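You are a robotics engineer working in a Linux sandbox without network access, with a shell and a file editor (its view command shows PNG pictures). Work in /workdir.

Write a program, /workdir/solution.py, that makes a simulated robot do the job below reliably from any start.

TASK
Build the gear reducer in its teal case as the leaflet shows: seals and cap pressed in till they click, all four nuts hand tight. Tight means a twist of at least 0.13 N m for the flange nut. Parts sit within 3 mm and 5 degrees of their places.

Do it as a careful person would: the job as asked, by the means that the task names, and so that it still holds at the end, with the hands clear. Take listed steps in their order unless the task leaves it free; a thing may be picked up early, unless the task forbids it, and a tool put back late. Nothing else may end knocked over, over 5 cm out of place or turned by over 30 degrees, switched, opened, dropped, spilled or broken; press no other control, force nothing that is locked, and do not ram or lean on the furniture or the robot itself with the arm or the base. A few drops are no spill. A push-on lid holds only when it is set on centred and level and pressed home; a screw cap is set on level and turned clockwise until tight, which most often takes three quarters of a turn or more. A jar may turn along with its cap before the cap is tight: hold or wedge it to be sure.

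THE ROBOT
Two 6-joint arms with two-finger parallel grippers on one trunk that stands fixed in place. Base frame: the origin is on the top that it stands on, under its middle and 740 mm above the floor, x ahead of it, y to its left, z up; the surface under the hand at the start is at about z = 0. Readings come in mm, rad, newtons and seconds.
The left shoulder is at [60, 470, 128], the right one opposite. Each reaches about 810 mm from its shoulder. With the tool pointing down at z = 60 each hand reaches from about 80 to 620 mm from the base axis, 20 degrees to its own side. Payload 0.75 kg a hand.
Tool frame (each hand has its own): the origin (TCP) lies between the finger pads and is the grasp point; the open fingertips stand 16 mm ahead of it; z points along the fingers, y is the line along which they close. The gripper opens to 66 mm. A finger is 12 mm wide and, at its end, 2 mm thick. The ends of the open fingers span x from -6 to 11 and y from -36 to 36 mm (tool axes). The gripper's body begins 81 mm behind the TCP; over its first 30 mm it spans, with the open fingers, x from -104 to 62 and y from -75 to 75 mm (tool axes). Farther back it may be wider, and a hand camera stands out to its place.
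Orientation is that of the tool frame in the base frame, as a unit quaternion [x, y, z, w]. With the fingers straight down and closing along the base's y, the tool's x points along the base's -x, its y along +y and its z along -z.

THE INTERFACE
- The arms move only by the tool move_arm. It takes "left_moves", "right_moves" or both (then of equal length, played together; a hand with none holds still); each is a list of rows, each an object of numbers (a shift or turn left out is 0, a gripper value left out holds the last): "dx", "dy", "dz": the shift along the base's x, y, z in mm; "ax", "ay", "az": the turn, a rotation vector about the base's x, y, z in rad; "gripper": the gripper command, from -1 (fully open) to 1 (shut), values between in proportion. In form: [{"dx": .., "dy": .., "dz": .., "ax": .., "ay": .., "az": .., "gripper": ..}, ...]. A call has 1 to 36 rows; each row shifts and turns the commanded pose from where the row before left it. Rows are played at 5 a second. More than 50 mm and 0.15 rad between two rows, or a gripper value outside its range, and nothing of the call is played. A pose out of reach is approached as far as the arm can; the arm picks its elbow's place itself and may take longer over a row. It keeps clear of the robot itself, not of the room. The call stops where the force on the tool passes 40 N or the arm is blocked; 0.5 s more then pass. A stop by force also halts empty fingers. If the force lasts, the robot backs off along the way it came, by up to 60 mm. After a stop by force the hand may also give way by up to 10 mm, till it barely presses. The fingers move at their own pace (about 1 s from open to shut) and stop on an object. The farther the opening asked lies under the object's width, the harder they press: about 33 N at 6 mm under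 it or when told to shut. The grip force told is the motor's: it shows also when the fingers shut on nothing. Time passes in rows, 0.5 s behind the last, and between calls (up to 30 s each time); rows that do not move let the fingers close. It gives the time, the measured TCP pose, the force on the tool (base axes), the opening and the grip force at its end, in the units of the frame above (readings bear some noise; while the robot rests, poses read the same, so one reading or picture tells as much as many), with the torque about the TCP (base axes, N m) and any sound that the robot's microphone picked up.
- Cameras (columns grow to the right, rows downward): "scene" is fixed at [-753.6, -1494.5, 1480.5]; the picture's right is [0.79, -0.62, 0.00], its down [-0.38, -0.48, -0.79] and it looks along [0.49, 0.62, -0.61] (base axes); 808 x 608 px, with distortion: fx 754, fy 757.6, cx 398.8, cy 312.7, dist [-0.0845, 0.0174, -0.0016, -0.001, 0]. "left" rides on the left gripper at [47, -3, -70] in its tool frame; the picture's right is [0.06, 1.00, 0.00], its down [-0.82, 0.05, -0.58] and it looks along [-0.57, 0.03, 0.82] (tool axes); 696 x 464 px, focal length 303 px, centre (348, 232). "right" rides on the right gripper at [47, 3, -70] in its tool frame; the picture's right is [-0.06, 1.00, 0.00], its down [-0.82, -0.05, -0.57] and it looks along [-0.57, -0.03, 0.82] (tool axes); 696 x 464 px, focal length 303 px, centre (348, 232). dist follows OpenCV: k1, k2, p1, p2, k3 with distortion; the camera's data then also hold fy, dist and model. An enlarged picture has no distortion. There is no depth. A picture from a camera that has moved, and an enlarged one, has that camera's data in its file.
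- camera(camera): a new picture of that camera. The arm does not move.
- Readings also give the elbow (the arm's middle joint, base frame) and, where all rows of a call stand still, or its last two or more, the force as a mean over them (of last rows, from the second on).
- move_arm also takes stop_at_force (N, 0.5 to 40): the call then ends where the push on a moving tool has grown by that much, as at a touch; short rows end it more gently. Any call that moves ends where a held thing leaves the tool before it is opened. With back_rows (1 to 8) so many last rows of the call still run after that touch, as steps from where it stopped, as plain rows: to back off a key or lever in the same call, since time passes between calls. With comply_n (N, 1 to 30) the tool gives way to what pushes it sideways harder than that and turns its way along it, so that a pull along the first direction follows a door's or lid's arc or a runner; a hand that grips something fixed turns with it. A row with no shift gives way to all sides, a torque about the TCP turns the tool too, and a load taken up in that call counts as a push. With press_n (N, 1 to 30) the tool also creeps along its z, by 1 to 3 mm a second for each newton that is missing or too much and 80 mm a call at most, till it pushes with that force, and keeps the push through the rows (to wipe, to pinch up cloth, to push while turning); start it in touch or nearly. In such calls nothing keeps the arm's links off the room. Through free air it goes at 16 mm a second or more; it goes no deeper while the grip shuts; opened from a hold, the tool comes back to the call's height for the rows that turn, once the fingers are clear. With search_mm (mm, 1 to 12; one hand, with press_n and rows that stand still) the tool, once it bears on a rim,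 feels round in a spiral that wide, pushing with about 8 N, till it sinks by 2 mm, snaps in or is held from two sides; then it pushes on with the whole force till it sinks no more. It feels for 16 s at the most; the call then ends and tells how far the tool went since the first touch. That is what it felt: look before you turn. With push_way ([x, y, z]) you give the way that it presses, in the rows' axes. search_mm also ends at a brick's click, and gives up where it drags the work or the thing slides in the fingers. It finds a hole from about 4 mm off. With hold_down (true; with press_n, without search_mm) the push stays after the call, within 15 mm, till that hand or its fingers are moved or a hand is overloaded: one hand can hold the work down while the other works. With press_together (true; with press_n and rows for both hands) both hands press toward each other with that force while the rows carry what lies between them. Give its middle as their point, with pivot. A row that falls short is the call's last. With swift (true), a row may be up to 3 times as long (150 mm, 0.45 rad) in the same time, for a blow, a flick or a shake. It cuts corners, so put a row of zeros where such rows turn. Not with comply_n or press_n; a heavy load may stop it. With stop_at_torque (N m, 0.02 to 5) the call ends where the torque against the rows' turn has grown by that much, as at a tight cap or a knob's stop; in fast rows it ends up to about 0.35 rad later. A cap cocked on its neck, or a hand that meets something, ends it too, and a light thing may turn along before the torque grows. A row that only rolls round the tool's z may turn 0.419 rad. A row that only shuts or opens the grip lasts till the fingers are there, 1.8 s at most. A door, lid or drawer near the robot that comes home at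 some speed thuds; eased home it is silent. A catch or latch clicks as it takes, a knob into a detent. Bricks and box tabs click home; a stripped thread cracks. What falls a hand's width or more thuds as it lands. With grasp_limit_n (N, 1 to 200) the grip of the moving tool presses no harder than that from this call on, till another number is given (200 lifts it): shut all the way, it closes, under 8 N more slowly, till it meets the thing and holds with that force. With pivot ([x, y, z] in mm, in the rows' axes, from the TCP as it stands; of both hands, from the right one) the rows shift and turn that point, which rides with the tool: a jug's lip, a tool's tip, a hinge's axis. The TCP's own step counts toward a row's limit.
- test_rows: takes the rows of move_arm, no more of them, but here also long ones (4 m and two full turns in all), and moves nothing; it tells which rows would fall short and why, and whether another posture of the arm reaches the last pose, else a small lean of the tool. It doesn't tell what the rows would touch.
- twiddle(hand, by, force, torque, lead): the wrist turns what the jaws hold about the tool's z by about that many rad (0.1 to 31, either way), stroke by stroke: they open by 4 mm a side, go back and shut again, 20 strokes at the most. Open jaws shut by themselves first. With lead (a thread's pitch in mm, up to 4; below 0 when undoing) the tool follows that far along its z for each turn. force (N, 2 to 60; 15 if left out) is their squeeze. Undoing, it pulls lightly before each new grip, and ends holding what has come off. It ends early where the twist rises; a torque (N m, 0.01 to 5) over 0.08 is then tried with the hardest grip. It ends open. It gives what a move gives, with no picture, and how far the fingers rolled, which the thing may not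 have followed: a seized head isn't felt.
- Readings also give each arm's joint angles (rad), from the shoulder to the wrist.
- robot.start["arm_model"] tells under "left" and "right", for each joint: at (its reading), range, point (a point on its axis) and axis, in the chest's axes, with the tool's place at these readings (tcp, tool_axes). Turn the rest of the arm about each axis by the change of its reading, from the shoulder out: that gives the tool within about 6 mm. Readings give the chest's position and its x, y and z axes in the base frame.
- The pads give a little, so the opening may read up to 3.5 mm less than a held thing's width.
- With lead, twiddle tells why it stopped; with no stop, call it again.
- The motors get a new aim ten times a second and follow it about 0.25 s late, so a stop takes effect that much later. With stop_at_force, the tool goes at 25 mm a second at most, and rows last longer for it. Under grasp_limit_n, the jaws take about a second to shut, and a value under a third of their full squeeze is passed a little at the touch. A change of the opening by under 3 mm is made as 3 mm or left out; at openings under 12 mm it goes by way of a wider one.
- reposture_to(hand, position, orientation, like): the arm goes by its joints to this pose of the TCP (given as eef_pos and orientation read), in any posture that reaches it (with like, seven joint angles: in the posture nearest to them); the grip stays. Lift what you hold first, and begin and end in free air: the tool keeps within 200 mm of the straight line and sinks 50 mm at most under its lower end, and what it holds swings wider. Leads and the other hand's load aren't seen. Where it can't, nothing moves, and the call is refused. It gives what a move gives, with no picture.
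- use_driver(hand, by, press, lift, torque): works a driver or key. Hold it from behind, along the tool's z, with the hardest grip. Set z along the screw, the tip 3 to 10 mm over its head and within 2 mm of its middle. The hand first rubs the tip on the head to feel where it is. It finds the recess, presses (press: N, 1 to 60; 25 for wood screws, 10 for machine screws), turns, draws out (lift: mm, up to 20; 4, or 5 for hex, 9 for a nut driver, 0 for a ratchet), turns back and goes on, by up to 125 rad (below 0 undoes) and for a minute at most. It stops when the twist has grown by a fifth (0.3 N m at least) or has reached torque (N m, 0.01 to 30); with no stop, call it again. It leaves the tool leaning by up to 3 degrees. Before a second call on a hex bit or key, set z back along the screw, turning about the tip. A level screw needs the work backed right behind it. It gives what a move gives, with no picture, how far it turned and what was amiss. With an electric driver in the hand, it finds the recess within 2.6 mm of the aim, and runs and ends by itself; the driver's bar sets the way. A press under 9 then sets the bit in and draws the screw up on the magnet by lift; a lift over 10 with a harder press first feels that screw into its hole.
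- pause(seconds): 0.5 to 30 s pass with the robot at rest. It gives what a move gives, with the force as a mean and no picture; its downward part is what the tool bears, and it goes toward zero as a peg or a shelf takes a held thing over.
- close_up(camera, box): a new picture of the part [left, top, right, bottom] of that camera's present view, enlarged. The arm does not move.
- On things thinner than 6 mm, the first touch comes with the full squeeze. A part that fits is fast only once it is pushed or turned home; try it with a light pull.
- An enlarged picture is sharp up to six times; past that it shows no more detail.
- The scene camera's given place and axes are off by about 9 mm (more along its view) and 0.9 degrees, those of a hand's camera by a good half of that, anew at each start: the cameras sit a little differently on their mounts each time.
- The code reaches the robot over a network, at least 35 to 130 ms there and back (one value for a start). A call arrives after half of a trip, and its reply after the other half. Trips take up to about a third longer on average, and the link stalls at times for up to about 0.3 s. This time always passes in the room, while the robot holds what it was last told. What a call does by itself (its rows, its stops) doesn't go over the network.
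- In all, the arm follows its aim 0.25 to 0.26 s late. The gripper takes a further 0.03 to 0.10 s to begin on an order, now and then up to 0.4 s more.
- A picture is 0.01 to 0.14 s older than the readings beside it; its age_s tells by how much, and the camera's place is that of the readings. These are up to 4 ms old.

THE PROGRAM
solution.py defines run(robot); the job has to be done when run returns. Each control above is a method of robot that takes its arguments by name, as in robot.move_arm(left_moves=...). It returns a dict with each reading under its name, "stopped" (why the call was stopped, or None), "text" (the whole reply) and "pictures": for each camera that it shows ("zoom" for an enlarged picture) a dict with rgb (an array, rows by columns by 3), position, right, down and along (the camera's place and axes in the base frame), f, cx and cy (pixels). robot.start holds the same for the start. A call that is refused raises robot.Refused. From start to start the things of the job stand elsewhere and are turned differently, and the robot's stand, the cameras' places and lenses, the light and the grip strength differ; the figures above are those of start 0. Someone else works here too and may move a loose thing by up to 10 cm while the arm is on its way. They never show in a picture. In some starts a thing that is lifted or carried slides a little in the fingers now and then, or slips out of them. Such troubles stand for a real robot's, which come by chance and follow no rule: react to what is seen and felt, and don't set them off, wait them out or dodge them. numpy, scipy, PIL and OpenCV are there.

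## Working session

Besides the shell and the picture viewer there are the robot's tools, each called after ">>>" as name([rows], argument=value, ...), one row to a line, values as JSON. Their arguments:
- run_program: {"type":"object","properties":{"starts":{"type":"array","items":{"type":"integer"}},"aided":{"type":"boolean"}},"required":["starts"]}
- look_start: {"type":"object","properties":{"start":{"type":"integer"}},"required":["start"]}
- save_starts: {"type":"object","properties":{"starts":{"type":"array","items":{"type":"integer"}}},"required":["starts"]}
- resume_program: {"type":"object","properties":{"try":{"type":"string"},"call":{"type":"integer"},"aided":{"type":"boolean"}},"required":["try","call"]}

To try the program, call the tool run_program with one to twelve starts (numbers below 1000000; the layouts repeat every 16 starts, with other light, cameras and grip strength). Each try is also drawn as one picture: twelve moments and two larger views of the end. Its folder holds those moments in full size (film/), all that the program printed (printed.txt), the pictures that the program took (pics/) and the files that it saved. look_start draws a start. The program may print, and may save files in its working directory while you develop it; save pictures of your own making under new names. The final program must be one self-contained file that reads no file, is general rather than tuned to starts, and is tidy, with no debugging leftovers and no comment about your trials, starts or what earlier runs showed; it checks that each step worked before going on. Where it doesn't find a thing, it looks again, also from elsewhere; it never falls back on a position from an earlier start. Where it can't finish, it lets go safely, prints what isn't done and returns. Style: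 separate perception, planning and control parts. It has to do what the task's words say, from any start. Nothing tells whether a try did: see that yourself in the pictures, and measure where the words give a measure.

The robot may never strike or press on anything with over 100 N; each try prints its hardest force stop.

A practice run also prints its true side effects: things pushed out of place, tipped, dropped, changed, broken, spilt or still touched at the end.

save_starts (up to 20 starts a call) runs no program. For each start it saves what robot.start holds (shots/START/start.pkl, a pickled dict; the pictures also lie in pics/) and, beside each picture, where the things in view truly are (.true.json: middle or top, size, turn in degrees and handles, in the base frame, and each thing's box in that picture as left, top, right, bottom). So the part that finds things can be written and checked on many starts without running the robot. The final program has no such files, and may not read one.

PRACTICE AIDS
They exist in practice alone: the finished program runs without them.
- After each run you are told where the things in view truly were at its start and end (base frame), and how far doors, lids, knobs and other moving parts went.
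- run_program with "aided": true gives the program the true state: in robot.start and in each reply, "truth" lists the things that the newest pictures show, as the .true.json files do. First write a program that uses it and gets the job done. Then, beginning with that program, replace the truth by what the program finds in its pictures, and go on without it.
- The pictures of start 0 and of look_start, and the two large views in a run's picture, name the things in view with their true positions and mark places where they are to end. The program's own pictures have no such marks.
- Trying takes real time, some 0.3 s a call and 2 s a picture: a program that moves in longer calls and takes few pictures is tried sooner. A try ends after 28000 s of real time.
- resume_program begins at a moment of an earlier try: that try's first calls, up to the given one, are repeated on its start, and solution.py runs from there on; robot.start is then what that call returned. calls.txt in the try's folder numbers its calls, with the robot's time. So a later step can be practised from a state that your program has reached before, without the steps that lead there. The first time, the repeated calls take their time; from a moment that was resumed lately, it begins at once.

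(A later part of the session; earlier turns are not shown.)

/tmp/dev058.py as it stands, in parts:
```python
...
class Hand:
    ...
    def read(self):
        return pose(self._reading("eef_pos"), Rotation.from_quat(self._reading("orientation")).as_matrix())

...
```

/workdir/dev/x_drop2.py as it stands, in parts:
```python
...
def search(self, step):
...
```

```bash
cd /workdir; awk '/CHECKPOINT gasket/{f=1} /CHECKPOINT large bearing in the cover/{f=0} f' runs/058_start1039/notes.txt | sed 's/  */ /g' | cut -c1-170 | head -120
```

```text
 702 551 c394 p133 CHECKPOINT gasket 394
 702 551 c394 p133 PLAN gasket [250.73 410.99 9.83] left 0 [ 4. 0. -82.75 -82.75] 24 True
 705 556 c397 p134 sight gasket 0.92 [-0.41 0.39 -1.95 -0.23 -0.19 0.03]
 707 558 c400 p135 sight gasket 0.92 [-0.16 0.28 -0.22 -0.03 -0.06 -0.01]
 710 565 c405 p135 at grasp [ 0.19 1.11 1.06 0.22 -0.06 0.01]
 711 567 c407 p135 pinch 0.3 8.2 0.1
 712 569 c409 p135 pinch 0.3 8.2 0.1
 713 571 c411 p135 pinch 0.3 8.4 0.0
 714 572 c413 p135 pinch 0.3 7.3 1.9
 714 572 c413 p135 gripped 7.3 7.5
 716 574 c415 p136 in hand 0.73 103 [ 0.59 0.27 0.51 -0.7 -0.08 0.17] [-1.26 0.26 0.03 -0.94 -0.46 0.18]
 721 580 c417 p137 in hand 0.73 104 [-0.06 -0.26 -0.06 -0.06 0.07 0.22] [-1.33 -0.01 -0.03 -0.99 -0.39 0.4 ]
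 722 580 c418 p138 case seen 0.48 362 [ 0.31 0.94 0.32 0.14 0. -0.34]
 723 582 c419 p138 go 53.5 [0. 0.] [-2.32 1.85 51.38 0.52 0.6 -0.56] [ 3.3 -3.6 0.2]
 723 582 c420 p139 in hand 0.76 110 [-0.01 0.05 0.34 -0.07 0.02 -0.08] [-1.33 0.04 0.31 -1.06 -0.37 0.32]
 724 582 c421 p140 case seen 0.46 302 [-0.18 0.25 0.64 -0.14 0.12 0.2 ]
 725 584 c422 p140 go 46.5 [0. 0.] [-0.69 1.07 46.13 0.27 0.32 0.09] [ 4.6 -6.8 1.3]
 726 585 c423 p140 go 43.2 [0. 0.] [-0.58 0.84 46.53 0.27 0.32 0.26] [ 0. -0.3 -1.1]
 727 586 c424 p140 go 38.7 [0. 0.] [ 1.28 -1.18 34.3 -0.34 -0.22 0.15] [ 4. -5.9 0.1]
 728 586 c425 p141 in hand 0.73 105 [ 0.05 0.1 -0.01 -0.03 0.03 -0.14] [-1.29 0.13 0.3 -1.09 -0.34 0.18]
 728 586 c425 p141 centre 0 2.292221712782917 34.30465712537138
 729 588 c426 p141 go 48.2 [0. 0.] [ 2.77 -3. 50.84 -0.99 -0.87 0.04] [-1.2 1.7 -2.3]
 731 589 c427 p141 go 43.2 [0. 0.] [-1.46 1.57 37.61 0.3 0.29 -0.29] [ 5.1 -5.8 0.5]
 732 589 c428 p142 in hand 0.73 104 [-0.15 0.14 0.18 -0.04 0.03 0.13] [-1.43 0.28 0.49 -1.13 -0.31 0.31]
 732 589 c428 p142 centre 1 2.6556185539485035 37.43196334373597
 733 591 c429 p142 go 48.1 [0. 0.] [ 1.21 -1.85 57.68 -0.73 -0.64 0.09] [ 2.9 -3.6 0.6]
 734 593 c430 p142 go 43.1 [0. 0.] [-1.82 1.73 34.7 0.41 0.34 -0.27] [ 5.1 -5.2 0.8]
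 735 593 c431 p143 in hand 0.69 98 [ 0.03 -0.26 -0.03 -0.05 -0.03 -0.02] [-1.41 0.02 0.46 -1.18 -0.35 0.29]
 735 593 c431 p143 centre 2 3.1367544676064916 34.72939700775473
 736 594 c432 p143 go 48.1 [0. 0.] [ 1.27 -0.55 52.43 -0.61 -0.52 -0.07] [-0.5 1.4 -2.4]
 737 596 c433 p143 go 43.1 [0. 0.] [-0.38 1.38 42.04 -0. 0.02 0.2 ] [ 3.9 -4.4 0.7]
 738 597 c434 p143 go 38.6 [0. 0.] [-0.24 0.65 41.7 -0.15 -0.15 0.2 ] [ 3.5 -3.9 1.2]
 739 597 c435 p144 in hand 0.74 103 [0.04 0.58 0.03 0.2 0.21 0.09] [-1.36 0.6 0.49 -0.97 -0.14 0.38]
 739 597 c435 p144 centre 3 0.9904133666200328 41.654889313887224
 740 599 c436 p144 go 47.9 [0. 0.] [ 1.7 -0.7 54.27 -0.42 -0.45 0.16] [-2.3 1.4 -1.7]
 742 600 c437 p144 go 42.9 [0. 0.] [-1.18 2.24 36.82 0.76 0.04 -0.17] [ 4.1 -5.1 1. ]
 742 600 c438 p145 in hand 0.75 103 [-0.14 -0.03 0.04 -0.21 -0.15 -0.11] [-1.5 0.57 0.53 -1.18 -0.28 0.27]
 742 600 c438 p145 centre 4 2.4842674605605493 36.78238432828792
 743 602 c439 p145 go 48.0 [0. 0.] [-0.01 -2.07 53.12 -0.97 -0.31 -0.06] [-1.8 1.9 -1.2]
 744 604 c440 p145 go 43.0 [0. 0.] [-0.05 1.57 40.55 0.06 0.02 -0.04] [ 3.1 -4.7 0.1]
 745 605 c441 p145 go 38.5 [0. 0.] [ 0.07 0.92 39.47 -0.17 -0.08 -0.04] [ 2.2 -3.9 0.9]
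 746 605 c442 p146 in hand 0.76 107 [ 0.05 -0.27 0.09 0.2 0.18 0.04] [-1.46 0.3 0.63 -0.98 -0.1 0.31]
 746 605 c442 p146 centre 5 1.0936910249681904 39.382405816341475
 747 606 c443 p146 go 47.8 [0. 0.] [ 0.43 -0.02 50.94 -0.16 -0.2 -0.12] [-1.8 1.8 -2.5]
 748 608 c444 p146 go 42.8 [0. 0.] [ 0.31 0.41 41.75 0.16 -0.16 0.33] [ 4. -4.1 1.1]
 749 609 c445 p146 go 38.3 [0. 0.] [-1.15 -0.41 39.52 -0.1 0.06 0.15] [ 3.4 -3.6 0.3]
 749 609 c446 p147 in hand 0.78 114 [ 0.16 -0.24 -0. 0.04 -0.06 0.08] [-1.3 0.06 0.62 -0.94 -0.16 0.39]
 749 609 c446 p147 centre 6 1.5548987365201579 39.51431447553881
 751 611 c447 p147 go 47.8 [0. 0.] [-0.53 -0.92 49.2 -0.55 -0.21 -0.37] [-1. 1.9 -2.1]
 752 612 c448 p147 go 42.8 [0. 0.] [-0.24 0.98 40.68 0.19 -0.21 0.09] [ 3.4 -5.1 0.5]
 753 614 c449 p147 go 38.3 [0. 0.] [-0.78 -0.14 41.05 -0.24 -0. 0.24] [ 2.2 -2. 0.6]
 754 614 c450 p148 in hand 0.74 109 [ 0.06 0.05 0.19 -0.04 0.03 -0.07] [-1.24 0.11 0.81 -0.98 -0.13 0.32]
 754 614 c450 p148 centre 7 1.2498542353893274 40.86197895471216
 754 615 c451 p148 go 47.6 [0. 0.] [-0.29 -0.44 48.69 -0.44 -0.13 0.18] [-1.4 1.9 -1.2]
 755 616 c452 p148 go 42.6 [0. 0.] [-0.68 0.67 40.23 -0.12 0.05 0.15] [ 2.4 -4.5 0.4]
 756 618 c453 p148 go 38.1 [0. 0.] [-0.16 0.12 40.25 -0.36 -0.05 0.15] [ 2. -3.4 0.8]
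 757 618 c454 p149 in hand 0.74 106 [-0. 0.17 -0.32 -0.2 -0.04 -0.06] [-1.24 0.28 0.49 -1.18 -0.17 0.26]
 757 618 c454 p149 centre 8 0.5279569826847197 40.566178855510955
 763 625 c460 p150 case seen 0.64 489 [-0.47 -0.37 0.12 -0.32 0.03 0.06]
 764 625 c461 p151 INSPECT gasket 0.76 174 [ 0.07 -0.55 0.04 -0.04 -0.01 0.22]
 764 625 c461 p151 CHECKPOINT cover 461
 764 625 c461 p151 PLAN cover [420.47 322.33 -1.33] left 0.0 [ 0. 0. -90. -90.] 38 True
 767 629 c464 p152 sight cover 0.78 [-0.62 0.69 -1.09 -0.28 -0.07 -0.05]
 769 632 c467 p153 sight cover 0.71 [ 0.21 -0.24 -0.19 -0.07 -0.02 0.01]
 771 637 c471 p153 at grasp [-0.75 0.07 -0.11 -0.24 -0.13 0.14]
 773 638 c472 p153 gripped 45.8 45.6
 776 640 c474 p154 in hand 0.74 195 [ 0.16 0.24 0.25 -0.16 -0.24 -0.16] [-0.25 0.23 -0.86 -0.12 -0.08 -0.02]
 781 646 c476 p155 in hand 0.67 177 [ 0.24 -0.23 0.2 -0.09 0.06 0.1 ] [-0.01 0.01 -0.66 -0.2 -0.02 0.07]
 782 646 c477 p156 case seen 0.0 0 [0. 0. 0. 0. 0. 0.]
 783 648 c478 p156 go 49.5 [0. 0.] [-1.81 2.29 41.7 0.58 0.67 -0.09] [ 4.7 -7.4 -2.9]
 784 648 c479 p157 in hand 0.71 187 [ 0.04 0.29 -0.49 0.07 0.03 -0.08] [ 0.04 0.29 -1.15 -0.13 0.02 -0.01]
 785 648 c480 p158 case seen 0.0 0 [0. 0. 0. 0. 0. 0.]
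 787 649 c481 p158 go 42.5 [0. 0.] [-0.41 1.77 42.7 0.46 0.25 -0.01] [ 0.5 -0.7 -5.8]
 788 651 c482 p158 go 37.5 [0. 0.] [ 1.8 -1.29 40.85 -0.18 -0.25 -0.02] [ 4.4 -5.8 -2.9]
 789 652 c483 p158 low 37.5 [0. 0.] [-0.12 0.75 34.69 0.38 0. -0.04] [ 2.3 -3.5 -3.8] -0.9
 791 655 c485 p158 low 30.0 [0. 0.] [ 0.04 -0.12 30.47 0.22 -0.16 -0.05] [ 3.3 -5.6 -3.1] -0.2
 794 658 c487 p158 low 9.5 [0. 0.] [-0.39 0.48 6.41 -0.11 -0.32 0.02] [ 4.2 -5.5 -3.4] -0.5
 795 659 c488 p158 low 2.0 [0. 0.] [-0.67 0.44 2.71 -0.19 -0.41 0. ] [ 5.6 -6.4 -2.8] 0.1
 798 660 c489 p158 low 0.0 [0. 0.] [-0.53 0.58 -0.01 -0.35 -0.57 0.15] [ 5.9 -6.5 -2.3] 0.6
 798 660 c489 p158 ENTERED 0
 802 666 c494 p159 case seen 0.64 521 [-0.58 0.5 -0.24 -0.01 0.04 0.1 ]
 804 666 c495 p160 INSPECT cover 0.69 238 [-0.05 0.29 -0.08 -0.29 -0.14 0.01]
```

```bash
cd /workdir; sed -n '103,120p;154,248p' runs/058_start1035/notes.txt | sed 's/  */ /g' | cut -c1-170
```

```text
 490 277 c207 p85 CHECKPOINT wheel 207
 492 278 c209 p86 key 0.196 -35.1
 493 280 c211 p87 key 0.228 -35.2
 494 280 c211 p87 PLAN wheel [264.6 167.42 1.26] left 0.0 [24. 0. 50. 50.] 21 True
 500 289 c215 p88 sight wheel 0.73 [ 1.67 1.27 0.75 -0.2 -0.05 0.24]
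 502 292 c218 p89 sight wheel 0.72 [-0.22 0.15 -0.46 -0.09 -0.03 0.04]
 504 296 c221 p89 at grasp [ 0.02 0.65 0.36 0.12 -0.11 -0.07]
 506 297 c222 p89 gripped 38.5 38.4
 508 299 c224 p90 in hand 0.72 213 [ 0.45 -0.85 0.6 0.04 0.13 -0.03] [ 0. -0.9 0.86 0.1 0.03 -0.22]
 510 303 c225 p90 >> stopped in row 13 (left hand): the held thing left the tool; the commanded pose is now the measured one heard: thud
 511 306 c227 p90 TROUBLE Missing('the left hand has lost its part')
 606 337 c267 p116 STOCK [('cover', [468.0, 265.0, 0.0], [0.99, 0.92]), ('gasket', [298.0, 357.0, 11.0], [1.0, 0.97]), ('wheel', [298.0, 102.0, 0.0], [0.84, 0.43]), ('cap
 618 370 c269 p117 key 0.213 -35.1
 619 371 c271 p118 key 0.223 -35.4
 620 371 c271 p118 PLAN wheel [298.34 102.44 0.16] left 0.0 [ 28. 0. 100. 100.] 19 True
 624 380 c275 p119 sight wheel 0.24 [ 1.66 -0.24 -0.37 0.02 -0. -3.57]
 624 380 c275 p119 TROUBLE Missing('the wheel is not where it was')
 708 412 c315 p145 STOCK [('cover', [468.0, 265.0, -1.0], [0.99, 0.88]), ('gasket', [298.0, 358.0, 11.0], [0.99, 0.99]), ('wheel', [297.0, 104.0, 0.0], [0.89, 0.44]), ('c
1420 849 c506 p257 stray? 0.45 [0.81 0.74 0.72] [-107. 113. 23.] 12
1438 880 c509 p258 case seen 0.63 481 [ 0.36 -0.22 -0.08 0. -0.15 0.1 ]
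1439 880 c510 p259 INSPECT wheel 0.77 311 [-0.51 0.68 2.19 0.06 0.59 0.18]
1439 880 c510 p259 STRAY [-105. 113. 12.] 11
1443 887 c513 p260 key 0.208 -34.9
1444 888 c515 p261 key 0.202 -35.5
1446 888 c515 p261 PLAN wheel [299.51 102.94 12.38] left 0.0 [24. 0. 50. 50.] 18 True
1453 898 c519 p262 sight wheel 0.63 [-0.3 -2.96 -2.67 -0.34 -0.05 0.12]
1457 902 c522 p263 sight wheel 0.67 [ 0.22 -0.06 0.05 0.12 0.23 -0.03]
1461 909 c526 p263 at grasp [-0.17 0.24 -0.29 -0.54 -0.24 -0.1 ]
1462 910 c527 p263 gripped 38.5 38.4
1464 912 c529 p264 in hand 0.7 206 [ 0.14 -0.09 0.91 -0.12 -0.3 -0.08] [-0.12 0.05 0.55 -0.61 -0.59 0.12]
1471 918 c531 p265 in hand 0.65 193 [ 0.33 -0.16 -0.22 -0.17 0.09 -0.01] [ 0.2 -0.11 0.33 -0.78 -0.5 0.11]
1472 918 c532 p266 case seen 0.69 20 [-0.54 0.18 -0.14 -0.01 0.04 0.01]
1474 920 c533 p266 go 90.0 [0. 0.] [-2.45 7.39 91.05 -0.27 -1.09 1.32] [-4. 4.8 -4.1]
1474 920 c534 p267 in hand 0.69 207 [-0.04 -0.37 0.27 0.18 0.25 0.16] [ 0.17 -0.47 0.6 -0.6 -0.25 0.27]
1475 920 c535 p268 case seen 0.54 40 [-0.03 -0.28 -0.17 -0.05 -0.07 -0.04]
1477 922 c536 p268 go 83.0 [0. 0.] [ 0.14 1.97 82.44 -0.21 0.19 0.07] [-4. 6.3 -6.3]
1478 923 c537 p268 go 78.0 [0. 0.] [ 0.12 1.26 73.66 0.5 -0.03 0.14] [ 1.3 -1.1 0. ]
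1481 926 c539 p268 low 70.5 [0. 0.] [-0.89 0.22 68.59 0.18 0.49 0.01] [ 0.4 -1.9 -3.4] -3.4
1486 929 c540 p268 low 23.0 [0. 0.] [-0.52 1.03 19.76 -0.47 0.53 -0.16] [ 4.3 -3.7 4.9] 4.9
1488 930 c541 p268 low 15.5 [0. 0.] [-0.29 0.62 19.62 -0.94 0.29 -0.2 ] [ 3. -0.3 8. ] 8.0
1491 932 c542 p268 go 23.0 [0. 0.] [-0.91 1.89 21.84 -0.25 0.18 -0.32] [-0.2 0. -3.9]
1492 932 c543 p269 in hand 0.57 169 [ 0.3 0.13 -0.68 0.16 0.26 -0.3 ] [ 0.46 -0.34 -0.08 -0.44 0.01 -0.02]
1496 934 c544 p269 low 15.5 [0. 0.] [-0.67 1.06 19.98 -0.5 0.12 -0.13] [2.3 0.6 7.6] 7.6
1498 936 c545 p269 go 23.0 [0. 0.] [-1.09 1.43 23.34 0.43 -0.01 -0.51] [-3.7 6.6 -5.2]
1499 936 c546 p270 in hand 0.57 169 [ 0.25 0.09 -0.06 0.04 0.33 0. ] [ 0.71 -0.25 -0.14 -0.39 0.34 -0.02]
1512 944 c551 p270 low 15.5 [0. 0.] [ 0.95 -3.27 21.21 -2.46 -1.33 -0.38] [1.5 1.1 6. ] 6.0
1514 947 c552 p270 go 23.0 [0.5 0. ] [ 0.26 -1.51 31.92 -1.45 0.33 -0.69] [-4.2 5.3 -3. ]
1516 947 c553 p271 in hand 0.63 176 [ 2.29 -0.03 -1.09 0.27 5.46 -0.22] [ 2.99 -0.28 -1.24 -0.12 5.81 -0.23]
1517 948 c554 p271 low 23.0 [0.5 0. ] [ 1.02 -1.27 20.68 -0.06 1.2 -0.85] [ 3.6 -3.9 -3.7] -3.7
1527 956 c559 p271 low 15.5 [0.5 0. ] [ 0.94 -3.4 20.04 -3.12 -0.15 -0.85] [-2.9 7. 11.9] 11.9
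1530 958 c560 p271 go 23.0 [-0.44 0.41] [ 0.87 -3.59 27.78 -0.17 -0.64 -0.83] [-0.2 1.3 -5.2]
1531 958 c561 p272 in hand 0.71 181 [ 1.73 -0.2 -2.18 0.01 6.16 -0.33] [ 4.72 -0.49 -3.42 -0.1 11.96 -0.55]
1533 960 c562 p272 low 23.0 [-0.44 0.41] [ 0.92 -3.69 23.9 -0.12 -0.25 -1.22] [ 3.7 -1. -3.1] -3.1
1539 964 c565 p272 low 15.5 [-0.44 0.41] [ 1.39 -4.65 21.13 -2.22 -1.04 -0.75] [-2.1 8. 12. ] 12.0
1542 966 c566 p272 go 23.0 [ 0.06 -0.7 ] [-0.24 -2.5 22.89 -0.86 1.01 -1.59] [-1.9 3.5 -7.1]
1543 966 c567 p273 in hand 0.71 189 [ 2.71 -0.24 -1.01 0.06 7.66 0.3 ] [ 7.44 -0.73 -4.42 -0.12 19.62 -0.24]
1544 966 c568 p274 case seen 0.45 77 [ 0.02 0.01 0.38 -0. 0.02 -0.01]
1550 973 c572 p274 low 15.5 [ 0.06 -0.7 ] [ 1.06 -5.36 19.91 -3.18 1.28 -2.12] [-5.4 16.1 5.4] 5.4
1553 975 c573 p274 go 23.0 [0.49 0.63] [ 0.16 -5.29 20.77 -0.7 0.85 -2.66] [ 4. -1. -5.9]
1554 975 c574 p275 in hand 0.5 144 [ 3.38 0.36 -0.88 0.23 10.68 0.36] [10.82 -0.37 -5.31 0.03 30.3 0.17]
1561 980 c577 p275 low 15.5 [0.49 0.63] [ 1.25 -6.69 19.95 -3.17 0.08 -2.03] [-1.8 12.1 9.5] 9.5
1564 982 c578 p275 go 23.0 [-0.89 -0.16] [ 0.14 -6.07 24.41 -0.89 0.41 -2.58] [ 0.3 5.8 -8.9]
1565 982 c579 p276 in hand 0.52 146 [ 2.35 0.06 -2.09 -0.3 9.81 -0.64] [ 9.79 -0.67 -6.51 -0.33 29.43 -0.92]
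1573 988 c582 p276 low 15.5 [-0.89 -0.16] [ 0.59 -6.72 19.87 -3.09 -0.05 -1.69] [ 1. 10. 10.9] 10.9
1576 990 c583 p276 go 23.0 [ 0.84 -0.54] [ 1.29 -6.03 23.34 -0.38 0.43 -2.37] [-1.8 7.7 -9.1]
1577 990 c584 p277 in hand 0.55 154 [ 2.48 0.25 -2.59 -1.11 9.21 -1.05] [ 9.92 -0.48 -7.01 -1.06 28.83 -1.46]
1586 997 c588 p277 low 15.5 [ 0.84 -0.54] [ 4.21 -16.48 20.16 -6.45 -1.12 -1.47] [3.1 6. 8.7] 8.7
1588 999 c589 p277 go 23.0 [-0.29 1.06] [ -1.23 -10.37 23.78 -2.87 1.31 -3.5 ] [ 3.2 0.6 -7.4]
1590 999 c590 p278 in hand 0.43 121 [-0.39 3.82 1.61 -0.54 -3.97 0.25] [ 9.53 3.34 -5.41 -1.6 24.85 -1.39]
1599 1008 c595 p278 low 15.5 [-0.29 1.06] [ -0.17 -14.91 19.4 -6.23 0.18 -2.15] [4.6 2.4 8.1] 8.1
1601 1010 c596 p278 go 23.0 [-0.55 -1.07] [ 0.23 -13.24 19.99 -1.95 0.19 -3.34] [ 6.5 -0.1 -7.8]
1603 1010 c597 p279 in hand 0.38 113 [ 2.28 4.93 -0.88 -0.53 4.8 -0.46] [12.2 4.45 -7.89 -1.53 33.62 -2.01]
1610 1016 c600 p279 low 15.5 [-0.55 -1.07] [ 1.86 -17.25 19.76 -5.76 -1.8 -1.74] [4.5 2.5 5.6] 5.6
1612 1017 c601 p279 go 23.0 [1.22 0.45] [ -3.51 -12.43 29.28 -3.4 1.21 -3.82] [-1. 3.7 -6.3]
1613 1017 c602 p280 in hand 0.39 127 [17.69 3.07 11.76 0.29 0.58 0.42] [27.61 2.59 4.74 -0.88 29.41 -0.97]
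1615 1017 c603 p281 case seen 0.47 76 [ 0.1 0.18 0.22 -0.05 -0.09 -0.05]
1618 1021 c605 p281 low 23.0 [1.22 0.45] [ -2.47 -11.41 22.29 -3.98 0.92 -2.89] [ 4.5 -1.9 -3.2] -3.2
1626 1027 c610 p281 low 15.5 [1.22 0.45] [ -0.61 -14.66 19.22 -6.06 1.07 -2.26] [ 5. -0.1 5.4] 5.4
1629 1030 c611 p281 go 23.0 [-1.29 0.53] [ -2.61 -13.85 21.07 -2.82 1.05 -3.65] [ 7.7 -3.4 -8.6]
1630 1030 c612 p282 in hand 0.38 119 [ 5.87 -6.06 6.44 -1.8 -4.2 -0.22] [15.79 -6.54 -0.57 -2.7 24.61 -2.17]
1639 1038 c617 p282 low 15.5 [-1.29 0.53] [ 1.28 -17.45 19.45 -6.76 -0.49 -1.84] [ 7. -2. 7.3] 7.3
1642 1040 c618 p282 go 23.0 [ 0.64 -1.36] [ -0.11 -15.2 25.66 -3.04 0.73 -3.32] [ 2.2 -0.6 -8.2]
1643 1040 c619 p283 in hand 0.44 114 [ 2.47 6.66 -4.63 -1.16 15.29 0.08] [ 12.39 6.19 -11.64 -2.43 44.11 -1.54]
1647 1045 c622 p283 low 23.0 [ 0.64 -1.36] [ -0.12 -16.44 21.93 -4.18 -0.55 -2.51] [ 7.8 -3.3 -6.1] -6.1
1656 1052 c627 p283 low 15.5 [ 0.64 -1.36] [ 1.17 -18.64 19.37 -6.2 -0.29 -2.17] [5.2 1. 8. ] 8.0
1660 1054 c628 p283 go 23.0 [0.48 1.53] [ -0.08 -12.82 20.09 -2.71 0.61 -3.79] [ 6.4 -1.7 -9.3]
1661 1054 c629 p284 in hand 0.37 116 [ 3.18 -9.02 8.54 1.11 -15.49 -0.1 ] [13.1 -9.5 1.53 0.25 13.35 -1.41]
1671 1062 c634 p284 low 15.5 [0.48 1.53] [ 1.2 -17.09 19.75 -6.39 -1.04 -1.88] [ 6.1 -1.5 6.6] 6.6
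1674 1065 c635 p284 go 23.0 [-1.47 -0.85] [ -3.68 -11.13 28.25 -2.28 1.73 -4.58] [ 0.7 1.1 -7. ]
1675 1065 c636 p285 in hand 0.39 101 [ 4.39 4.42 -3.96 -1.16 16.38 -0.29] [ 14.31 3.94 -10.98 -2.35 45.2 -1.9 ]
1678 1068 c638 p285 low 23.0 [-1.47 -0.85] [ -2.98 -11.94 22.62 -3.27 1.34 -3.55] [ 6.1 -2.5 -2.9] -2.9
1685 1074 c642 p285 low 15.5 [-1.47 -0.85] [ -1.26 -17.14 20.26 -6.35 -0.05 -2.05] [ 7.3 -1.4 5.9] 5.9
1687 1076 c643 p285 go 23.0 [ 1.76 -0.39] [ 0.01 -15.27 20.33 -2.69 0.38 -3.65] [ 5.5 -3.7 -8.1]
1688 1076 c644 p286 in hand 0.35 112 [ 7.81 -7.75 4.75 1.27 0.54 -0.32] [17.73 -8.23 -2.26 0.26 29.39 -1.45]
1697 1085 c649 p286 low 15.5 [ 1.76 -0.39] [ 2.94 -20.38 20.34 -6.72 -1.91 -2.08] [4.7 1.6 9.3] 9.3
1699 1087 c650 p286 go 23.0 [-1.09 1.55] [ -4.35 -11.12 29.73 -3.64 0.83 -3.83] [ 1. 0.9 -5.7]
1700 1087 c651 p287 in hand 0.65 54 [-0.86 -7.73 -5.62 -0.85 15.12 -0.99] [ 9.06 -8.21 -12.63 -1.85 43.95 -2.53]
1702 1087 c652 p288 case seen 0.38 66 [-0.34 0.26 0.29 -0.01 -0.05 -0.03]
1710 1095 c657 p288 low 23.0 [-1.09 1.55] [ -8.87 -18.36 28.82 -8.11 1.12 -3.72] [-1.8 4.1 2.1] 2.1
1719 1102 c661 p288 low 15.5 [-1.09 1.55] [ -8.02 -20.27 28.68 -8.02 0.87 -2.46] [ 3. -0.1 6.4] 6.4
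1722 1105 c662 p288 >> stopped in row 9 (left hand): the arm was blocked; the commanded pose is now the measured one 
1723 1105 c663 p289 in hand 0.57 151 [ 5.66 0.06 2.43 -0.05 1.32 0.15] [ 14.72 -8.15 -10.2 -1.99 45.26 -2.38]
1735 1117 c666 p290 in hand 0.39 99 [ 1.23 9.7 -2.56 -2.83 0.46 -0.2 ] [ 15.95 1.55 -12.76 -4.6 45.66 -3.68]
1737 1120 c667 p290 go 16.0 [0. 0.] [-1.53 3.18 16.15 -0.33 -0.05 0.61] [-0.1 -1.5 -3.3]
1738 1120 c668 p291 in hand 0.36 106 [ 9.13 -6.12 2.63 0.32 -0.46 -0.03] [ 23.84 -14.27 -7.57 -1.66 44.81 -2.29]
1740 1122 c669 p291 go 9.0 [0. 0.] [ 0.61 0.33 9.75 0.21 -0.04 -0.09] [-1.1 4.1 -1.1]
1742 1123 c670 p291 low 0.0 [0. 0.] [ 0.68 -1.52 1.12 -0.18 0.22 -0.19] [0.2 5.5 0.8] 1.9
1744 1126 c672 p291 TROUBLE Trouble('the wheel does not enter its place')
1748 1134 c675 p292 key 0.201 -57.3
1750 1136 c677 p293 key 0.197 -58.0
1751 1136 c677 p293 PLAN wheel [299.43 99.92 9.77] left 0.0 [24. 0. 70. 70.] 18 True
1759 1146 c681 p294 sight wheel 0.25 [-12.47 -1.88 -14.48 -0.18 -1.91 -3.36]
1759 1146 c681 p294 TROUBLE Missing('the wheel is not where it was')
```

```bash
cd /workdir; cat > solution.py <<'E'
def run(robot):
    pass
E
python - <<'E'
import re,glob
for d in sorted(glob.glob('/workdir/runs/05[168]_*')):
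    t=open(d+'/notes.txt').read()
    m=re.search(r'CHECKPOINT gasket(.*?)CHECKPOINT cover',t,re.S)
    if not m: continue
    s=m.group(1)
    p=re.findall(r'pinch \S+ (\S+) (\S+)',s)
    gos=[list(map(float,x.split())) for x in re.findall(r' go \S+ \[[^\]]*\] \[([^\]]*)\]',s)]
    low=[(round(g[2],1),round((g[0]**2+g[1]**2)**.5,1)) for g in gos if g[2]<37]
    c=re.findall(r'centre (\d+) (\S+) (\S+)',s)
    print(d[-4:],p[-1],max(float(x[1]) for x in p),len(c),'%.1f %.1f'%tuple(map(float,c[-1][1:])),low)
E
grep -n "STUD_TOP\s*=\|RIM" src/d_shapes.py | head -3
```

```text
1008 ('7.3', '1.4') 1.4 4 0.8 34.1 [(36.2, 1.0), (33.9, 0.9)]
1009 ('7.3', '1.8') 1.8 2 0.8 36.2 [(33.6, 0.9), (36.0, 0.4)]
1010 ('7.2', '1.4') 1.4 5 1.0 38.5 [(35.8, 1.6)]
1011 ('7.5', '1.2') 1.2 3 0.5 38.2 []
1013 ('7.4', '1.6') 1.6 8 0.8 34.6 [(36.5, 1.6), (35.3, 1.2), (33.0, 1.0), (35.5, 1.1), (34.9, 0.4)]
1014 ('7.4', '2.0') 2.0 1 0.5 38.3 []
1015 ('7.4', '2.1') 2.1 4 0.8 36.4 [(37.0, 0.8), (36.6, 1.7), (35.0, 0.4), (36.5, 0.7)]
1016 ('7.5', '1.7') 1.7 4 0.3 34.8 [(32.3, 2.2), (36.2, 0.9), (35.3, 0.6)]
1017 ('7.4', '1.7') 1.7 5 0.8 36.0 [(35.9, 0.4)]
1018 ('7.4', '1.6') 1.6 6 0.3 30.7 [(33.6, 2.8), (36.9, 1.8), (28.2, 2.5), (33.5, 1.7), (30.9, 0.4)]
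1019 ('7.5', '1.5') 1.5 5 0.7 33.5 [(36.4, 0.9), (33.1, 1.4), (31.4, 1.5), (30.9, 1.4), (34.0, 0.5)]
1020 ('7.5', '1.5') 1.5 1 0.7 36.9 [(36.9, 0.4)]
1021 ('7.4', '1.2') 1.2 4 0.9 32.5 [(36.9, 1.1), (32.4, 1.0)]
1022 ('7.5', '1.6') 1.6 2 0.5 40.8 [(33.1, 0.5)]
1023 ('7.3', '1.9') 1.9 6 0.7 37.6 [(34.7, 2.0)]
1024 ('7.5', '1.8') 1.8 2 0.6 39.2 [(36.4, 0.3)]
1025 ('7.3', '1.2') 1.2 1 0.7 37.3 []
1026 ('7.4', '1.4') 1.4 5 0.4 37.4 [(33.8, 1.5)]
1027 ('7.4', '1.8') 1.8 1 0.6 37.5 []
1028 ('7.4', '1.8') 1.8 3 0.6 35.5 [(34.9, 2.3), (35.5, 0.5)]
1029 ('7.3', '1.6') 1.6 1 0.5 39.3 []
1030 ('7.6', '1.9') 3.2 4 0.5 35.9 [(35.0, 1.7), (35.9, 1.0), (35.8, 0.2)]
1031 ('7.4', '1.3') 1.3 2 0.6 36.8 []
1032 ('7.3', '1.2') 1.2 2 0.4 35.7 [(36.4, 1.2), (35.8, 0.5)]
1033 ('7.4', '2.2') 2.2 3 0.9 38.7 [(35.1, 1.1)]
1034 ('7.3', '1.9') 1.9 1 0.8 38.4 []
1036 ('7.3', '2.0') 2.0 9 0.8 35.4 [(36.5, 1.0), (35.7, 1.0), (34.2, 2.2), (36.1, 1.4), (35.0, 1.0)]
1037 ('7.5', '2.0') 2.0 2 0.4 39.8 [(36.6, 0.7)]
1038 ('7.4', '1.8') 1.8 4 0.7 33.4 [(36.4, 1.2), (33.1, 1.0)]
1039 ('7.3', '1.9') 1.9 9 0.5 40.6 [(34.3, 1.7), (34.7, 2.5), (36.8, 2.5)]
8:PLATE_TOP, POCKET_FLOOR, FLOOR, RIM, STUD_TOP = 8.07, 17.0, 23.87, 67.2, 103.0
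23:    return wall & (points[..., 2] < RIM - 0.5) | (studs < 5) & (points[..., 2] < STUD_TOP)
36:    outside = OUTSIDE.outline(RIM, LESS_RED)
```

>>> resume_program(try="058_start1039", call=423)

```text
start 1039: the program ran to its end; ended at 585 s after 0 calls; force stops 0; side effects: red gasket is still touched; picture: runs/059_start1039/film.png
truly, at the start (base frame, mm): small ball bearing middle [183.0, -83.0, 6.0], turned -151.0 degrees; small ball bearing middle [267.0, -201.0, 6.0], turned -72.0 degrees; large ball bearing middle [62.0, -137.0, 6.0], turned 52.0 degrees; small ball bearing middle [363.0, -268.0, 6.0], turned -11.0 degrees; small ball bearing middle [258.0, -408.0, 6.0], turned -158.0 degrees; large ball bearing middle [188.0, -284.0, 6.0], turned -82.0 degrees; hollow output shaft middle [356.0, -378.0, 44.0], turned 175.0 degrees; input pinion shaft middle [182.0, -196.0, 52.0], turned 4.0 degrees; layshaft gear middle [608.0, -396.0, 34.0], turned 37.0 degrees; bronze output wheel middle [232.0, 208.0, 13.0], turned -163.0 degrees; spacer sleeve middle [197.0, 20.0, 8.0], turned 23.0 degrees; green gasket middle [252.0, 395.0, 11.0], turned -91.0 degrees; gear case cover middle [421.0, 305.0, 12.0], turned -90.0 degrees; small oil seal middle [330.0, -201.0, 4.0], turned 76.0 degrees; blind cap middle [111.0, -27.0, 4.0], turned -43.0 degrees; large oil seal middle [552.0, -281.0, 4.0], turned -162.0 degrees
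truly, at the end (base frame, mm): small ball bearing middle [267.0, -201.0, 6.0], turned -72.0 degrees; large ball bearing middle [62.0, -137.0, 6.0], turned 52.0 degrees; small ball bearing middle [360.0, 86.0, 23.0], turned 116.0 degrees; small ball bearing middle [258.0, -408.0, 6.0], turned -158.0 degrees; hollow output shaft middle [360.0, -20.0, 62.0], turned -144.0 degrees; input pinion shaft middle [360.0, 86.0, 70.0], turned -7.0 degrees; layshaft gear middle [360.0, 38.0, 52.0], turned 100.0 degrees; bronze output wheel middle [360.0, -20.0, 45.0], turned -143.0 degrees; spacer sleeve middle [360.0, -20.0, 66.0], turned 15.0 degrees; green gasket middle [360.0, 27.0, 116.0], turned -90.0 degrees; gear case cover middle [421.0, 305.0, 12.0], turned -90.0 degrees; small oil seal middle [330.0, -201.0, 4.0], turned 76.0 degrees; blind cap middle [111.0, -27.0, 4.0], turned -43.0 degrees; large oil seal middle [552.0, -281.0, 4.0], turned -162.0 degrees; flange nut middle [471.0, 86.0, 6.0], turned -68.0 degrees; flange nut middle [480.0, -11.0, 6.0], turned -3.0 degrees
```

>>> resume_program(try="058_start1039", call=438)

```text
start 1039: the program ran to its end; ended at 600 s after 0 calls; force stops 0; side effects: red gasket is still touched; picture: runs/060_start1039/film.png
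truly, at the start (base frame, mm): small ball bearing middle [183.0, -83.0, 6.0], turned -151.0 degrees; small ball bearing middle [267.0, -201.0, 6.0], turned -72.0 degrees; large ball bearing middle [62.0, -137.0, 6.0], turned 52.0 degrees; small ball bearing middle [363.0, -268.0, 6.0], turned -11.0 degrees; small ball bearing middle [258.0, -408.0, 6.0], turned -158.0 degrees; large ball bearing middle [188.0, -284.0, 6.0], turned -82.0 degrees; hollow output shaft middle [356.0, -378.0, 44.0], turned 175.0 degrees; input pinion shaft middle [182.0, -196.0, 52.0], turned 4.0 degrees; layshaft gear middle [608.0, -396.0, 34.0], turned 37.0 degrees; bronze output wheel middle [232.0, 208.0, 13.0], turned -163.0 degrees; spacer sleeve middle [197.0, 20.0, 8.0], turned 23.0 degrees; green gasket middle [252.0, 395.0, 11.0], turned -91.0 degrees; gear case cover middle [421.0, 305.0, 12.0], turned -90.0 degrees; small oil seal middle [330.0, -201.0, 4.0], turned 76.0 degrees; blind cap middle [111.0, -27.0, 4.0], turned -43.0 degrees; large oil seal middle [552.0, -281.0, 4.0], turned -162.0 degrees
truly, at the end (base frame, mm): small ball bearing middle [267.0, -201.0, 6.0], turned -72.0 degrees; large ball bearing middle [62.0, -137.0, 6.0], turned 52.0 degrees; small ball bearing middle [360.0, 86.0, 23.0], turned 116.0 degrees; small ball bearing middle [258.0, -408.0, 6.0], turned -158.0 degrees; hollow output shaft middle [360.0, -20.0, 62.0], turned -144.0 degrees; input pinion shaft middle [360.0, 86.0, 70.0], turned -7.0 degrees; layshaft gear middle [360.0, 38.0, 52.0], turned 100.0 degrees; bronze output wheel middle [360.0, -20.0, 45.0], turned -143.0 degrees; spacer sleeve middle [360.0, -20.0, 66.0], turned 15.0 degrees; green gasket middle [359.0,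 28.0, 106.0], turned -90.0 degrees; gear case cover middle [421.0, 305.0, 12.0], turned -90.0 degrees; small oil seal middle [330.0, -201.0, 4.0], turned 76.0 degrees; blind cap middle [111.0, -27.0, 4.0], turned -43.0 degrees; large oil seal middle [552.0, -281.0, 4.0], turned -162.0 degrees; flange nut middle [471.0, 86.0, 6.0], turned -68.0 degrees; flange nut middle [480.0, -11.0, 6.0], turned -3.0 degrees
```

```bash
cd /workdir; sed -n '420,440p' runs/058_start1039/calls.txt | cut -c1-250; ls runs/058_start1039; cat dev/devtools.py
```

```text
420 582.2 s close_up
421 582.3 s camera
422 583.5 s move_arm
423 584.7 s move_arm
424 586.3 s move_arm
425 586.3 s close_up
426 587.8 s move_arm
427 589.3 s move_arm
428 589.4 s close_up
429 591.0 s move_arm
430 592.8 s move_arm
431 592.8 s close_up
432 594.5 s move_arm
433 596.0 s move_arm
434 597.4 s move_arm
435 597.4 s close_up
436 598.9 s move_arm
437 600.4 s move_arm
438 600.5 s close_up
439 602.1 s move_arm
440 603.7 s move_arm
cal.pkl
calls.txt
ck_1079.pkl
ck_114.pkl
ck_1172.pkl
ck_145.pkl
ck_209.pkl
ck_239.pkl
ck_289.pkl
ck_322.pkl
ck_363.pkl
ck_394.pkl
ck_461.pkl
ck_495.pkl
ck_537.pkl
ck_581.pkl
ck_615.pkl
ck_657.pkl
ck_697.pkl
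ck_749.pkl
ck_80.pkl
ck_847.pkl
film
film.png
fits.pkl
notes.txt
pics
printed.txt
replies.txt
solution.py
views.pkl

# ---- development only
import pickle, time, sys, traceback, os
np.set_printoptions(precision=2, suppress=True, linewidth=200)
DEV = dict(pics=0, tag='', cell=None, calls=0, t0=time.time(), T={})
PARTS = {v.name: v for v in list(globals().values()) if isinstance(v, Part)}
NAMES={'small ball bearing':SMALL_BEARING,'large ball bearing':LARGE_BEARING,'small oil seal':SMALL_SEAL,'large oil seal':LARGE_SEAL,'blind cap':CAP,'spacer sleeve':SLEEVE,'hollow output shaft':HOLLOW_SHAFT,'input pinion shaft':PINION,'layshaft gear':LAYSHAFT,'bronze output wheel':WHEEL,'green gasket':GASKET,'gear case cover':COVER,'flange nut':NUT}
def note(*words):
    if words == (None,): return
    cell = DEV['cell']
    with open('notes.txt', 'a') as f:
        print('%4.0f %4.0f c%d p%d' % (time.time() - DEV['t0'], cell.link.readings['clock'] if cell else 0, DEV['calls'], DEV['pics']), *words, file=f)
def deg(d): return np.r_[d[:3], np.degrees(d[3:])]
def thin(view):
    return dict(jpg=cv2.imencode('.jpg', view.rgb, [1, 97, cv2.IMWRITE_JPEG_SAMPLING_FACTOR, cv2.IMWRITE_JPEG_SAMPLING_FACTOR_444])[1], f=view.f, centre=view.centre, read=view.read, pose=view.pose, side=view.side, tool_read=view.tool_read, tool=view.tool, opening=view.opening)
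_look, _init, _fit_shape = Hand._view, Cell.__init__, fit_shape
def look(self, *a, **k):
    view = _look(self, *a, **k); view.number = DEV['pics']
    with open('views.pkl', 'ab') as f:
        pickle.dump(dict(thin(view), wide=view.rgb.shape[1] > 1000, n=DEV['pics'], tag=DEV['tag'], case=self.calibration.case(), state=self.calibration.state, truth=DEV.get('truth')), f)
    return view
def fit_shape(views, shape, *a, **k):
    fit = _fit_shape(views, shape, *a, **k)
    for view in views if isinstance(views, list) else [views]:
        if hasattr(view, 'number'):
            with open('fits.pkl', 'ab') as f:
                pickle.dump((view.number, getattr(shape, 'name', 'case'), fit.matched, fit.share, fit.pose, view.project(seen_outline(view, shape, fit.pose).points).astype(np.float32)), f)
    return fit
_move = Link.move
def call(self, **k):
    stopped = _move(self, **k); r = self.readings; DEV['calls'] += 1
    with open('replies.txt', 'a') as f:
        print('#%d' % DEV['calls'], {a: (len(b) if 'moves' in a else b) for a, b in k.items()}, '\n', '\n'.join(l for l in r['text'].split('\n') if not l.startswith('truth')), file=f)
    extra = [l for l in r['text'].split('\n') if l.strip() and not l.startswith(('clock', 'left_', 'right_', 'chest', 'left joints', 'right joints', 'truth', 'stops so far', 'stopped in'))]
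    if extra or stopped: note('  >>', stopped, ' | '.join(extra)[:400])
    DEV['now'] = r.get('truth')
    return stopped
def picture(self, camera, box=None):
    reply = self.robot.camera(camera=camera) if box is None else self.robot.close_up(camera=camera, box=box)
    DEV['calls'] += 1; DEV['pics'] += 1; DEV['now'] = DEV['truth'] = reply.get('truth')
    for t in DEV['truth'] or []: DEV['T'][(t['name'], tuple(t['centre']))] = t
    return reply["pictures"][camera if box is None else "zoom"]
def init(self, robot):
    _init(self, robot); DEV['cell'] = self
Hand._view, Link.move, Link.picture, Cell.__init__ = look, call, picture, init
def tell(part=None, within=110):
    near = DEV['cell'].case[:3, 3]
    if not DEV.get('now'): return
    note('TRUTH', '; '.join('%s %s t%s y%s z%s' % (t['name'], (np.array(t['centre'][:2]) - near[:2]).round(), t['tilt'], t['yaw'], t['foot_top_z']) for t in DEV['now'] or [] if (part is None or NAMES.get(t['name']) is part) and length(np.array(t['centre'][:2]) - near[:2]) < within))
class Saver(pickle.Pickler):
    def persistent_id(self, o):
        if isinstance(o, Part): return ('part', o.name)
        if isinstance(o, Link): return ('link',)
        if isinstance(o, Step): return ('step', [s.name for s in STEPS].index(o.name))
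        if isinstance(o, Grip): return next(('grip', p.name, i) for p in PARTS.values() for i, g in enumerate([*p.grips, *p.side_grips]) if g is o)
class Loader(pickle.Unpickler):
    def persistent_load(self, k): return self.link if k[0] == 'link' else STEPS[k[1]] if k[0] == 'step' else PARTS[k[1]] if k[0] == 'part' else [*PARTS[k[1]].grips, *PARTS[k[1]].side_grips][k[2]]
    def find_class(self, m, n): return globals()[n] if n in globals() and not m.startswith('numpy') else super().find_class(m, n)
def checkpoint(state, name=''):
    import types; m = types.ModuleType(__name__); m.__dict__.update(globals()); sys.modules[__name__] = m
    with open('ck_%d.pkl' % DEV['calls'], 'wb') as f: Saver(f).dump((state, DEV['cell'], DEV['calls'], DEV['pics'], DEV['cell'].link.readings['clock']))
    note('CHECKPOINT', name, DEV['calls'])
def restore(robot):
    if robot.start['clock'] < 0.5: return None
    options = []
    for path in open('/workdir/dev/resume.txt').read().split():
        with open(path, 'rb') as f:
            loader = Loader(f); loader.link = Link(robot); options.append(loader.load())
    state, DEV['cell'], DEV['calls'], DEV['pics'], clock = min(options, key=lambda o: abs(o[4] - robot.start['clock']))
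    for h in DEV['cell'].hands.values(): h.__dict__.setdefault('sag', np.zeros(6))
    state.__dict__.setdefault('misses', [])
    note('RESUMED', clock, robot.start['clock']); return state
def begin(job):
    DEV['tag'] = job.todo[0].name; checkpoint(job, job.todo[0].name)
    if job.todo[0].name == STOP: raise Hopeless('dev stop')
STOP = None
def run(robot):
    job = restore(robot)
    if job is None: DEV['tag'] = 'round'; job = Job(robot)
    try: job.build()
    except (Trouble, Hopeless) as reason:
        note('GAVE UP', repr(reason)); print('Stopped:', reason, job.todo[0].name)
    except Exception:
        note('CRASH', traceback.format_exc()); print('crash', job.todo[0].name)
    else: note('BUILT'); print('built')
    pickle.dump((job.cell.calibration.state, job.cell.calibration.covariance, job.cell.calibration.rough_case), open('cal.pkl', 'wb'))
    job.stand_clear()
```

>>> resume_program(try="058_start1039", call=461)

```text
start 1039: the program ran to its end; ended at 625 s after 0 calls; force stops 0; side effects: none; picture: runs/061_start1039/film.png
truly, at the start (base frame, mm): small ball bearing middle [183.0, -83.0, 6.0], turned -151.0 degrees; small ball bearing middle [267.0, -201.0, 6.0], turned -72.0 degrees; large ball bearing middle [62.0, -137.0, 6.0], turned 52.0 degrees; small ball bearing middle [363.0, -268.0, 6.0], turned -11.0 degrees; small ball bearing middle [258.0, -408.0, 6.0], turned -158.0 degrees; large ball bearing middle [188.0, -284.0, 6.0], turned -82.0 degrees; hollow output shaft middle [356.0, -378.0, 44.0], turned 175.0 degrees; input pinion shaft middle [182.0, -196.0, 52.0], turned 4.0 degrees; layshaft gear middle [608.0, -396.0, 34.0], turned 37.0 degrees; bronze output wheel middle [232.0, 208.0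, 13.0], turned -163.0 degrees; spacer sleeve middle [197.0, 20.0, 8.0], turned 23.0 degrees; green gasket middle [252.0, 395.0, 11.0], turned -91.0 degrees; gear case cover middle [421.0, 305.0, 12.0], turned -90.0 degrees; small oil seal middle [330.0, -201.0, 4.0], turned 76.0 degrees; blind cap middle [111.0, -27.0, 4.0], turned -43.0 degrees; large oil seal middle [552.0, -281.0, 4.0], turned -162.0 degrees
truly, at the end (base frame, mm): small ball bearing middle [267.0, -201.0, 6.0], turned -72.0 degrees; large ball bearing middle [62.0, -137.0, 6.0], turned 52.0 degrees; small ball bearing middle [360.0, 86.0, 23.0], turned 116.0 degrees; small ball bearing middle [258.0, -408.0, 6.0], turned -158.0 degrees; hollow output shaft middle [360.0, -20.0, 62.0], turned -144.0 degrees; input pinion shaft middle [360.0, 86.0, 70.0], turned -7.0 degrees; layshaft gear middle [360.0, 38.0, 52.0], turned 100.0 degrees; bronze output wheel middle [360.0, -20.0, 45.0], turned -143.0 degrees; spacer sleeve middle [360.0, -20.0, 66.0], turned 15.0 degrees; green gasket middle [360.0, 26.0, 69.0], turned -90.0 degrees; gear case cover middle [421.0, 305.0, 12.0], turned -90.0 degrees; small oil seal middle [330.0, -201.0, 4.0], turned 76.0 degrees; blind cap middle [111.0, -27.0, 4.0], turned -43.0 degrees; large oil seal middle [552.0, -281.0, 4.0], turned -162.0 degrees; flange nut middle [471.0, 86.0, 6.0], turned -68.0 degrees; flange nut middle [480.0, -11.0, 6.0], turned -3.0 degrees
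```

```bash
cd /workdir; awk '/^#43[89] |^#44[0-9] |^#45[0-9] /{p=1; print; next} /^#/{p=0} p && /left_gripper|left_eef|left_wrist|heard/' runs/058_start1039/replies.txt | tr '\n' ' ' | sed 's/#/\n#/g; s/left_//g' | cut -c1-200
```

```text
#439 {'moves': 5}  eef_pos: [406.0, 39.2, 135.4] wrist_force: [-1.8, 1.9, -1.2] gripper_width: 7.3 gripper_force: 1.0 
#440 {'moves': 5}  eef_pos: [406.1, 42.6, 122.6] wrist_force: [3.1, -4.7, 0.1] gripper_width: 7.3 gripper_force: 1.4 
#441 {'moves': 4}  eef_pos: [406.2, 42.0, 121.6] wrist_force: [2.2, -3.9, 0.9] gripper_width: 7.3 gripper_force: 1.7 
#443 {'moves': 4}  eef_pos: [406.7, 41.1, 133.4] wrist_force: [-1.8, 1.8, -2.5] gripper_width: 7.3 gripper_force: 1.9 
#444 {'moves': 4}  eef_pos: [406.6, 41.8, 124.2] wrist_force: [4.0, -4.1, 1.1] gripper_width: 7.3 gripper_force: 1.2 
#445 {'moves': 4}  eef_pos: [405.2, 40.9, 121.8] wrist_force: [3.4, -3.6, 0.3] gripper_width: 7.3 gripper_force: 1.7 
#447 {'moves': 4}  eef_pos: [406.0, 40.0, 131.7] wrist_force: [-1.0, 1.9, -2.1] gripper_width: 7.3 gripper_force: 1.5 
#448 {'moves': 4}  eef_pos: [406.3, 42.1, 123.2] wrist_force: [3.4, -5.1, 0.5] gripper_width: 7.3 gripper_force: 1.5 
#449 {'moves': 4}  eef_pos: [405.8, 41.2, 123.4] wrist_force: [2.2, -2.0, 0.6] gripper_width: 7.3 gripper_force: 1.9 
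#451 {'moves': 4}  eef_pos: [406.2, 40.8, 131.3] wrist_force: [-1.4, 1.9, -1.2] gripper_width: 7.3 gripper_force: 1.2 
#452 {'moves': 4}  eef_pos: [405.9, 41.8, 122.7] wrist_force: [2.4, -4.5, 0.4] gripper_width: 7.3 gripper_force: 1.6 
#453 {'moves': 4}  eef_pos: [406.4, 41.3, 122.8] wrist_force: [2.0, -3.4, 0.8] gripper_width: 7.3 gripper_force: 2.0 
#455 {'moves': 1}  eef_pos: [407.8, 42.1, 122.6] wrist_force: [1.9, -1.5, 0.0] gripper_width: 21.4 gripper_force: 0.1 
#456 {'moves': 5}  eef_pos: [407.7, 40.9, 158.0] wrist_force: [-2.1, 3.0, -2.1] gripper_width: 21.4 gripper_force: 0.0 
#457 {'right_moves': 3}  eef_pos: [407.8, 40.9, 158.4] wrist_force: [-2.9, 2.8, -2.1] gripper_width: 21.4 gripper_force: 0.1 
#458 {'moves': 7}  eef_pos: [360.4, 40.3, 154.6] wrist_force: [4.1, -4.6, 1.2] gripper_width: 21.4 gripper_force: 0.0 
#459 {'moves': 1}  eef_pos: [360.1, 40.5, 154.9] wrist_force: [3.3, -4.6, 0.8] gripper_width: 65.5 gripper_force: 0.0 
```

>>> resume_program(try="058_start1039", call=495)

```text
start 1039: the program ran to its end; ended at 667 s after 0 calls; force stops 0; side effects: none; picture: runs/062_start1039/film.png
truly, at the start (base frame, mm): small ball bearing middle [183.0, -83.0, 6.0], turned -151.0 degrees; small ball bearing middle [267.0, -201.0, 6.0], turned -72.0 degrees; large ball bearing middle [62.0, -137.0, 6.0], turned 52.0 degrees; small ball bearing middle [363.0, -268.0, 6.0], turned -11.0 degrees; small ball bearing middle [258.0, -408.0, 6.0], turned -158.0 degrees; large ball bearing middle [188.0, -284.0, 6.0], turned -82.0 degrees; hollow output shaft middle [356.0, -378.0, 44.0], turned 175.0 degrees; input pinion shaft middle [182.0, -196.0, 52.0], turned 4.0 degrees; layshaft gear middle [608.0, -396.0, 34.0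], turned 37.0 degrees; bronze output wheel middle [232.0, 208.0, 13.0], turned -163.0 degrees; spacer sleeve middle [197.0, 20.0, 8.0], turned 23.0 degrees; green gasket middle [252.0, 395.0, 11.0], turned -91.0 degrees; gear case cover middle [421.0, 305.0, 12.0], turned -90.0 degrees; small oil seal middle [330.0, -201.0, 4.0], turned 76.0 degrees; blind cap middle [111.0, -27.0, 4.0], turned -43.0 degrees; large oil seal middle [552.0, -281.0, 4.0], turned -162.0 degrees
truly, at the end (base frame, mm): small ball bearing middle [267.0, -201.0, 6.0], turned -72.0 degrees; large ball bearing middle [62.0, -137.0, 6.0], turned 52.0 degrees; small ball bearing middle [360.0, 86.0, 23.0], turned 116.0 degrees; small ball bearing middle [258.0, -408.0, 6.0], turned -158.0 degrees; hollow output shaft middle [360.0, -20.0, 62.0], turned -144.0 degrees; input pinion shaft middle [360.0, 86.0, 70.0], turned -7.0 degrees; layshaft gear middle [360.0, 38.0, 52.0], turned 100.0 degrees; bronze output wheel middle [360.0, -20.0, 45.0], turned -143.0 degrees; spacer sleeve middle [360.0, -20.0, 66.0], turned 15.0 degrees; green gasket middle [360.0, 26.0, 69.0], turned -90.0 degrees; gear case cover middle [359.0, 26.0, 81.0], turned -90.0 degrees; small oil seal middle [330.0, -201.0, 4.0], turned 76.0 degrees; blind cap middle [111.0, -27.0, 4.0], turned -43.0 degrees; large oil seal middle [552.0, -281.0, 4.0], turned -162.0 degrees; flange nut middle [471.0, 86.0, 6.0], turned -68.0 degrees; flange nut middle [480.0, -11.0, 6.0], turned -3.0 degrees
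```

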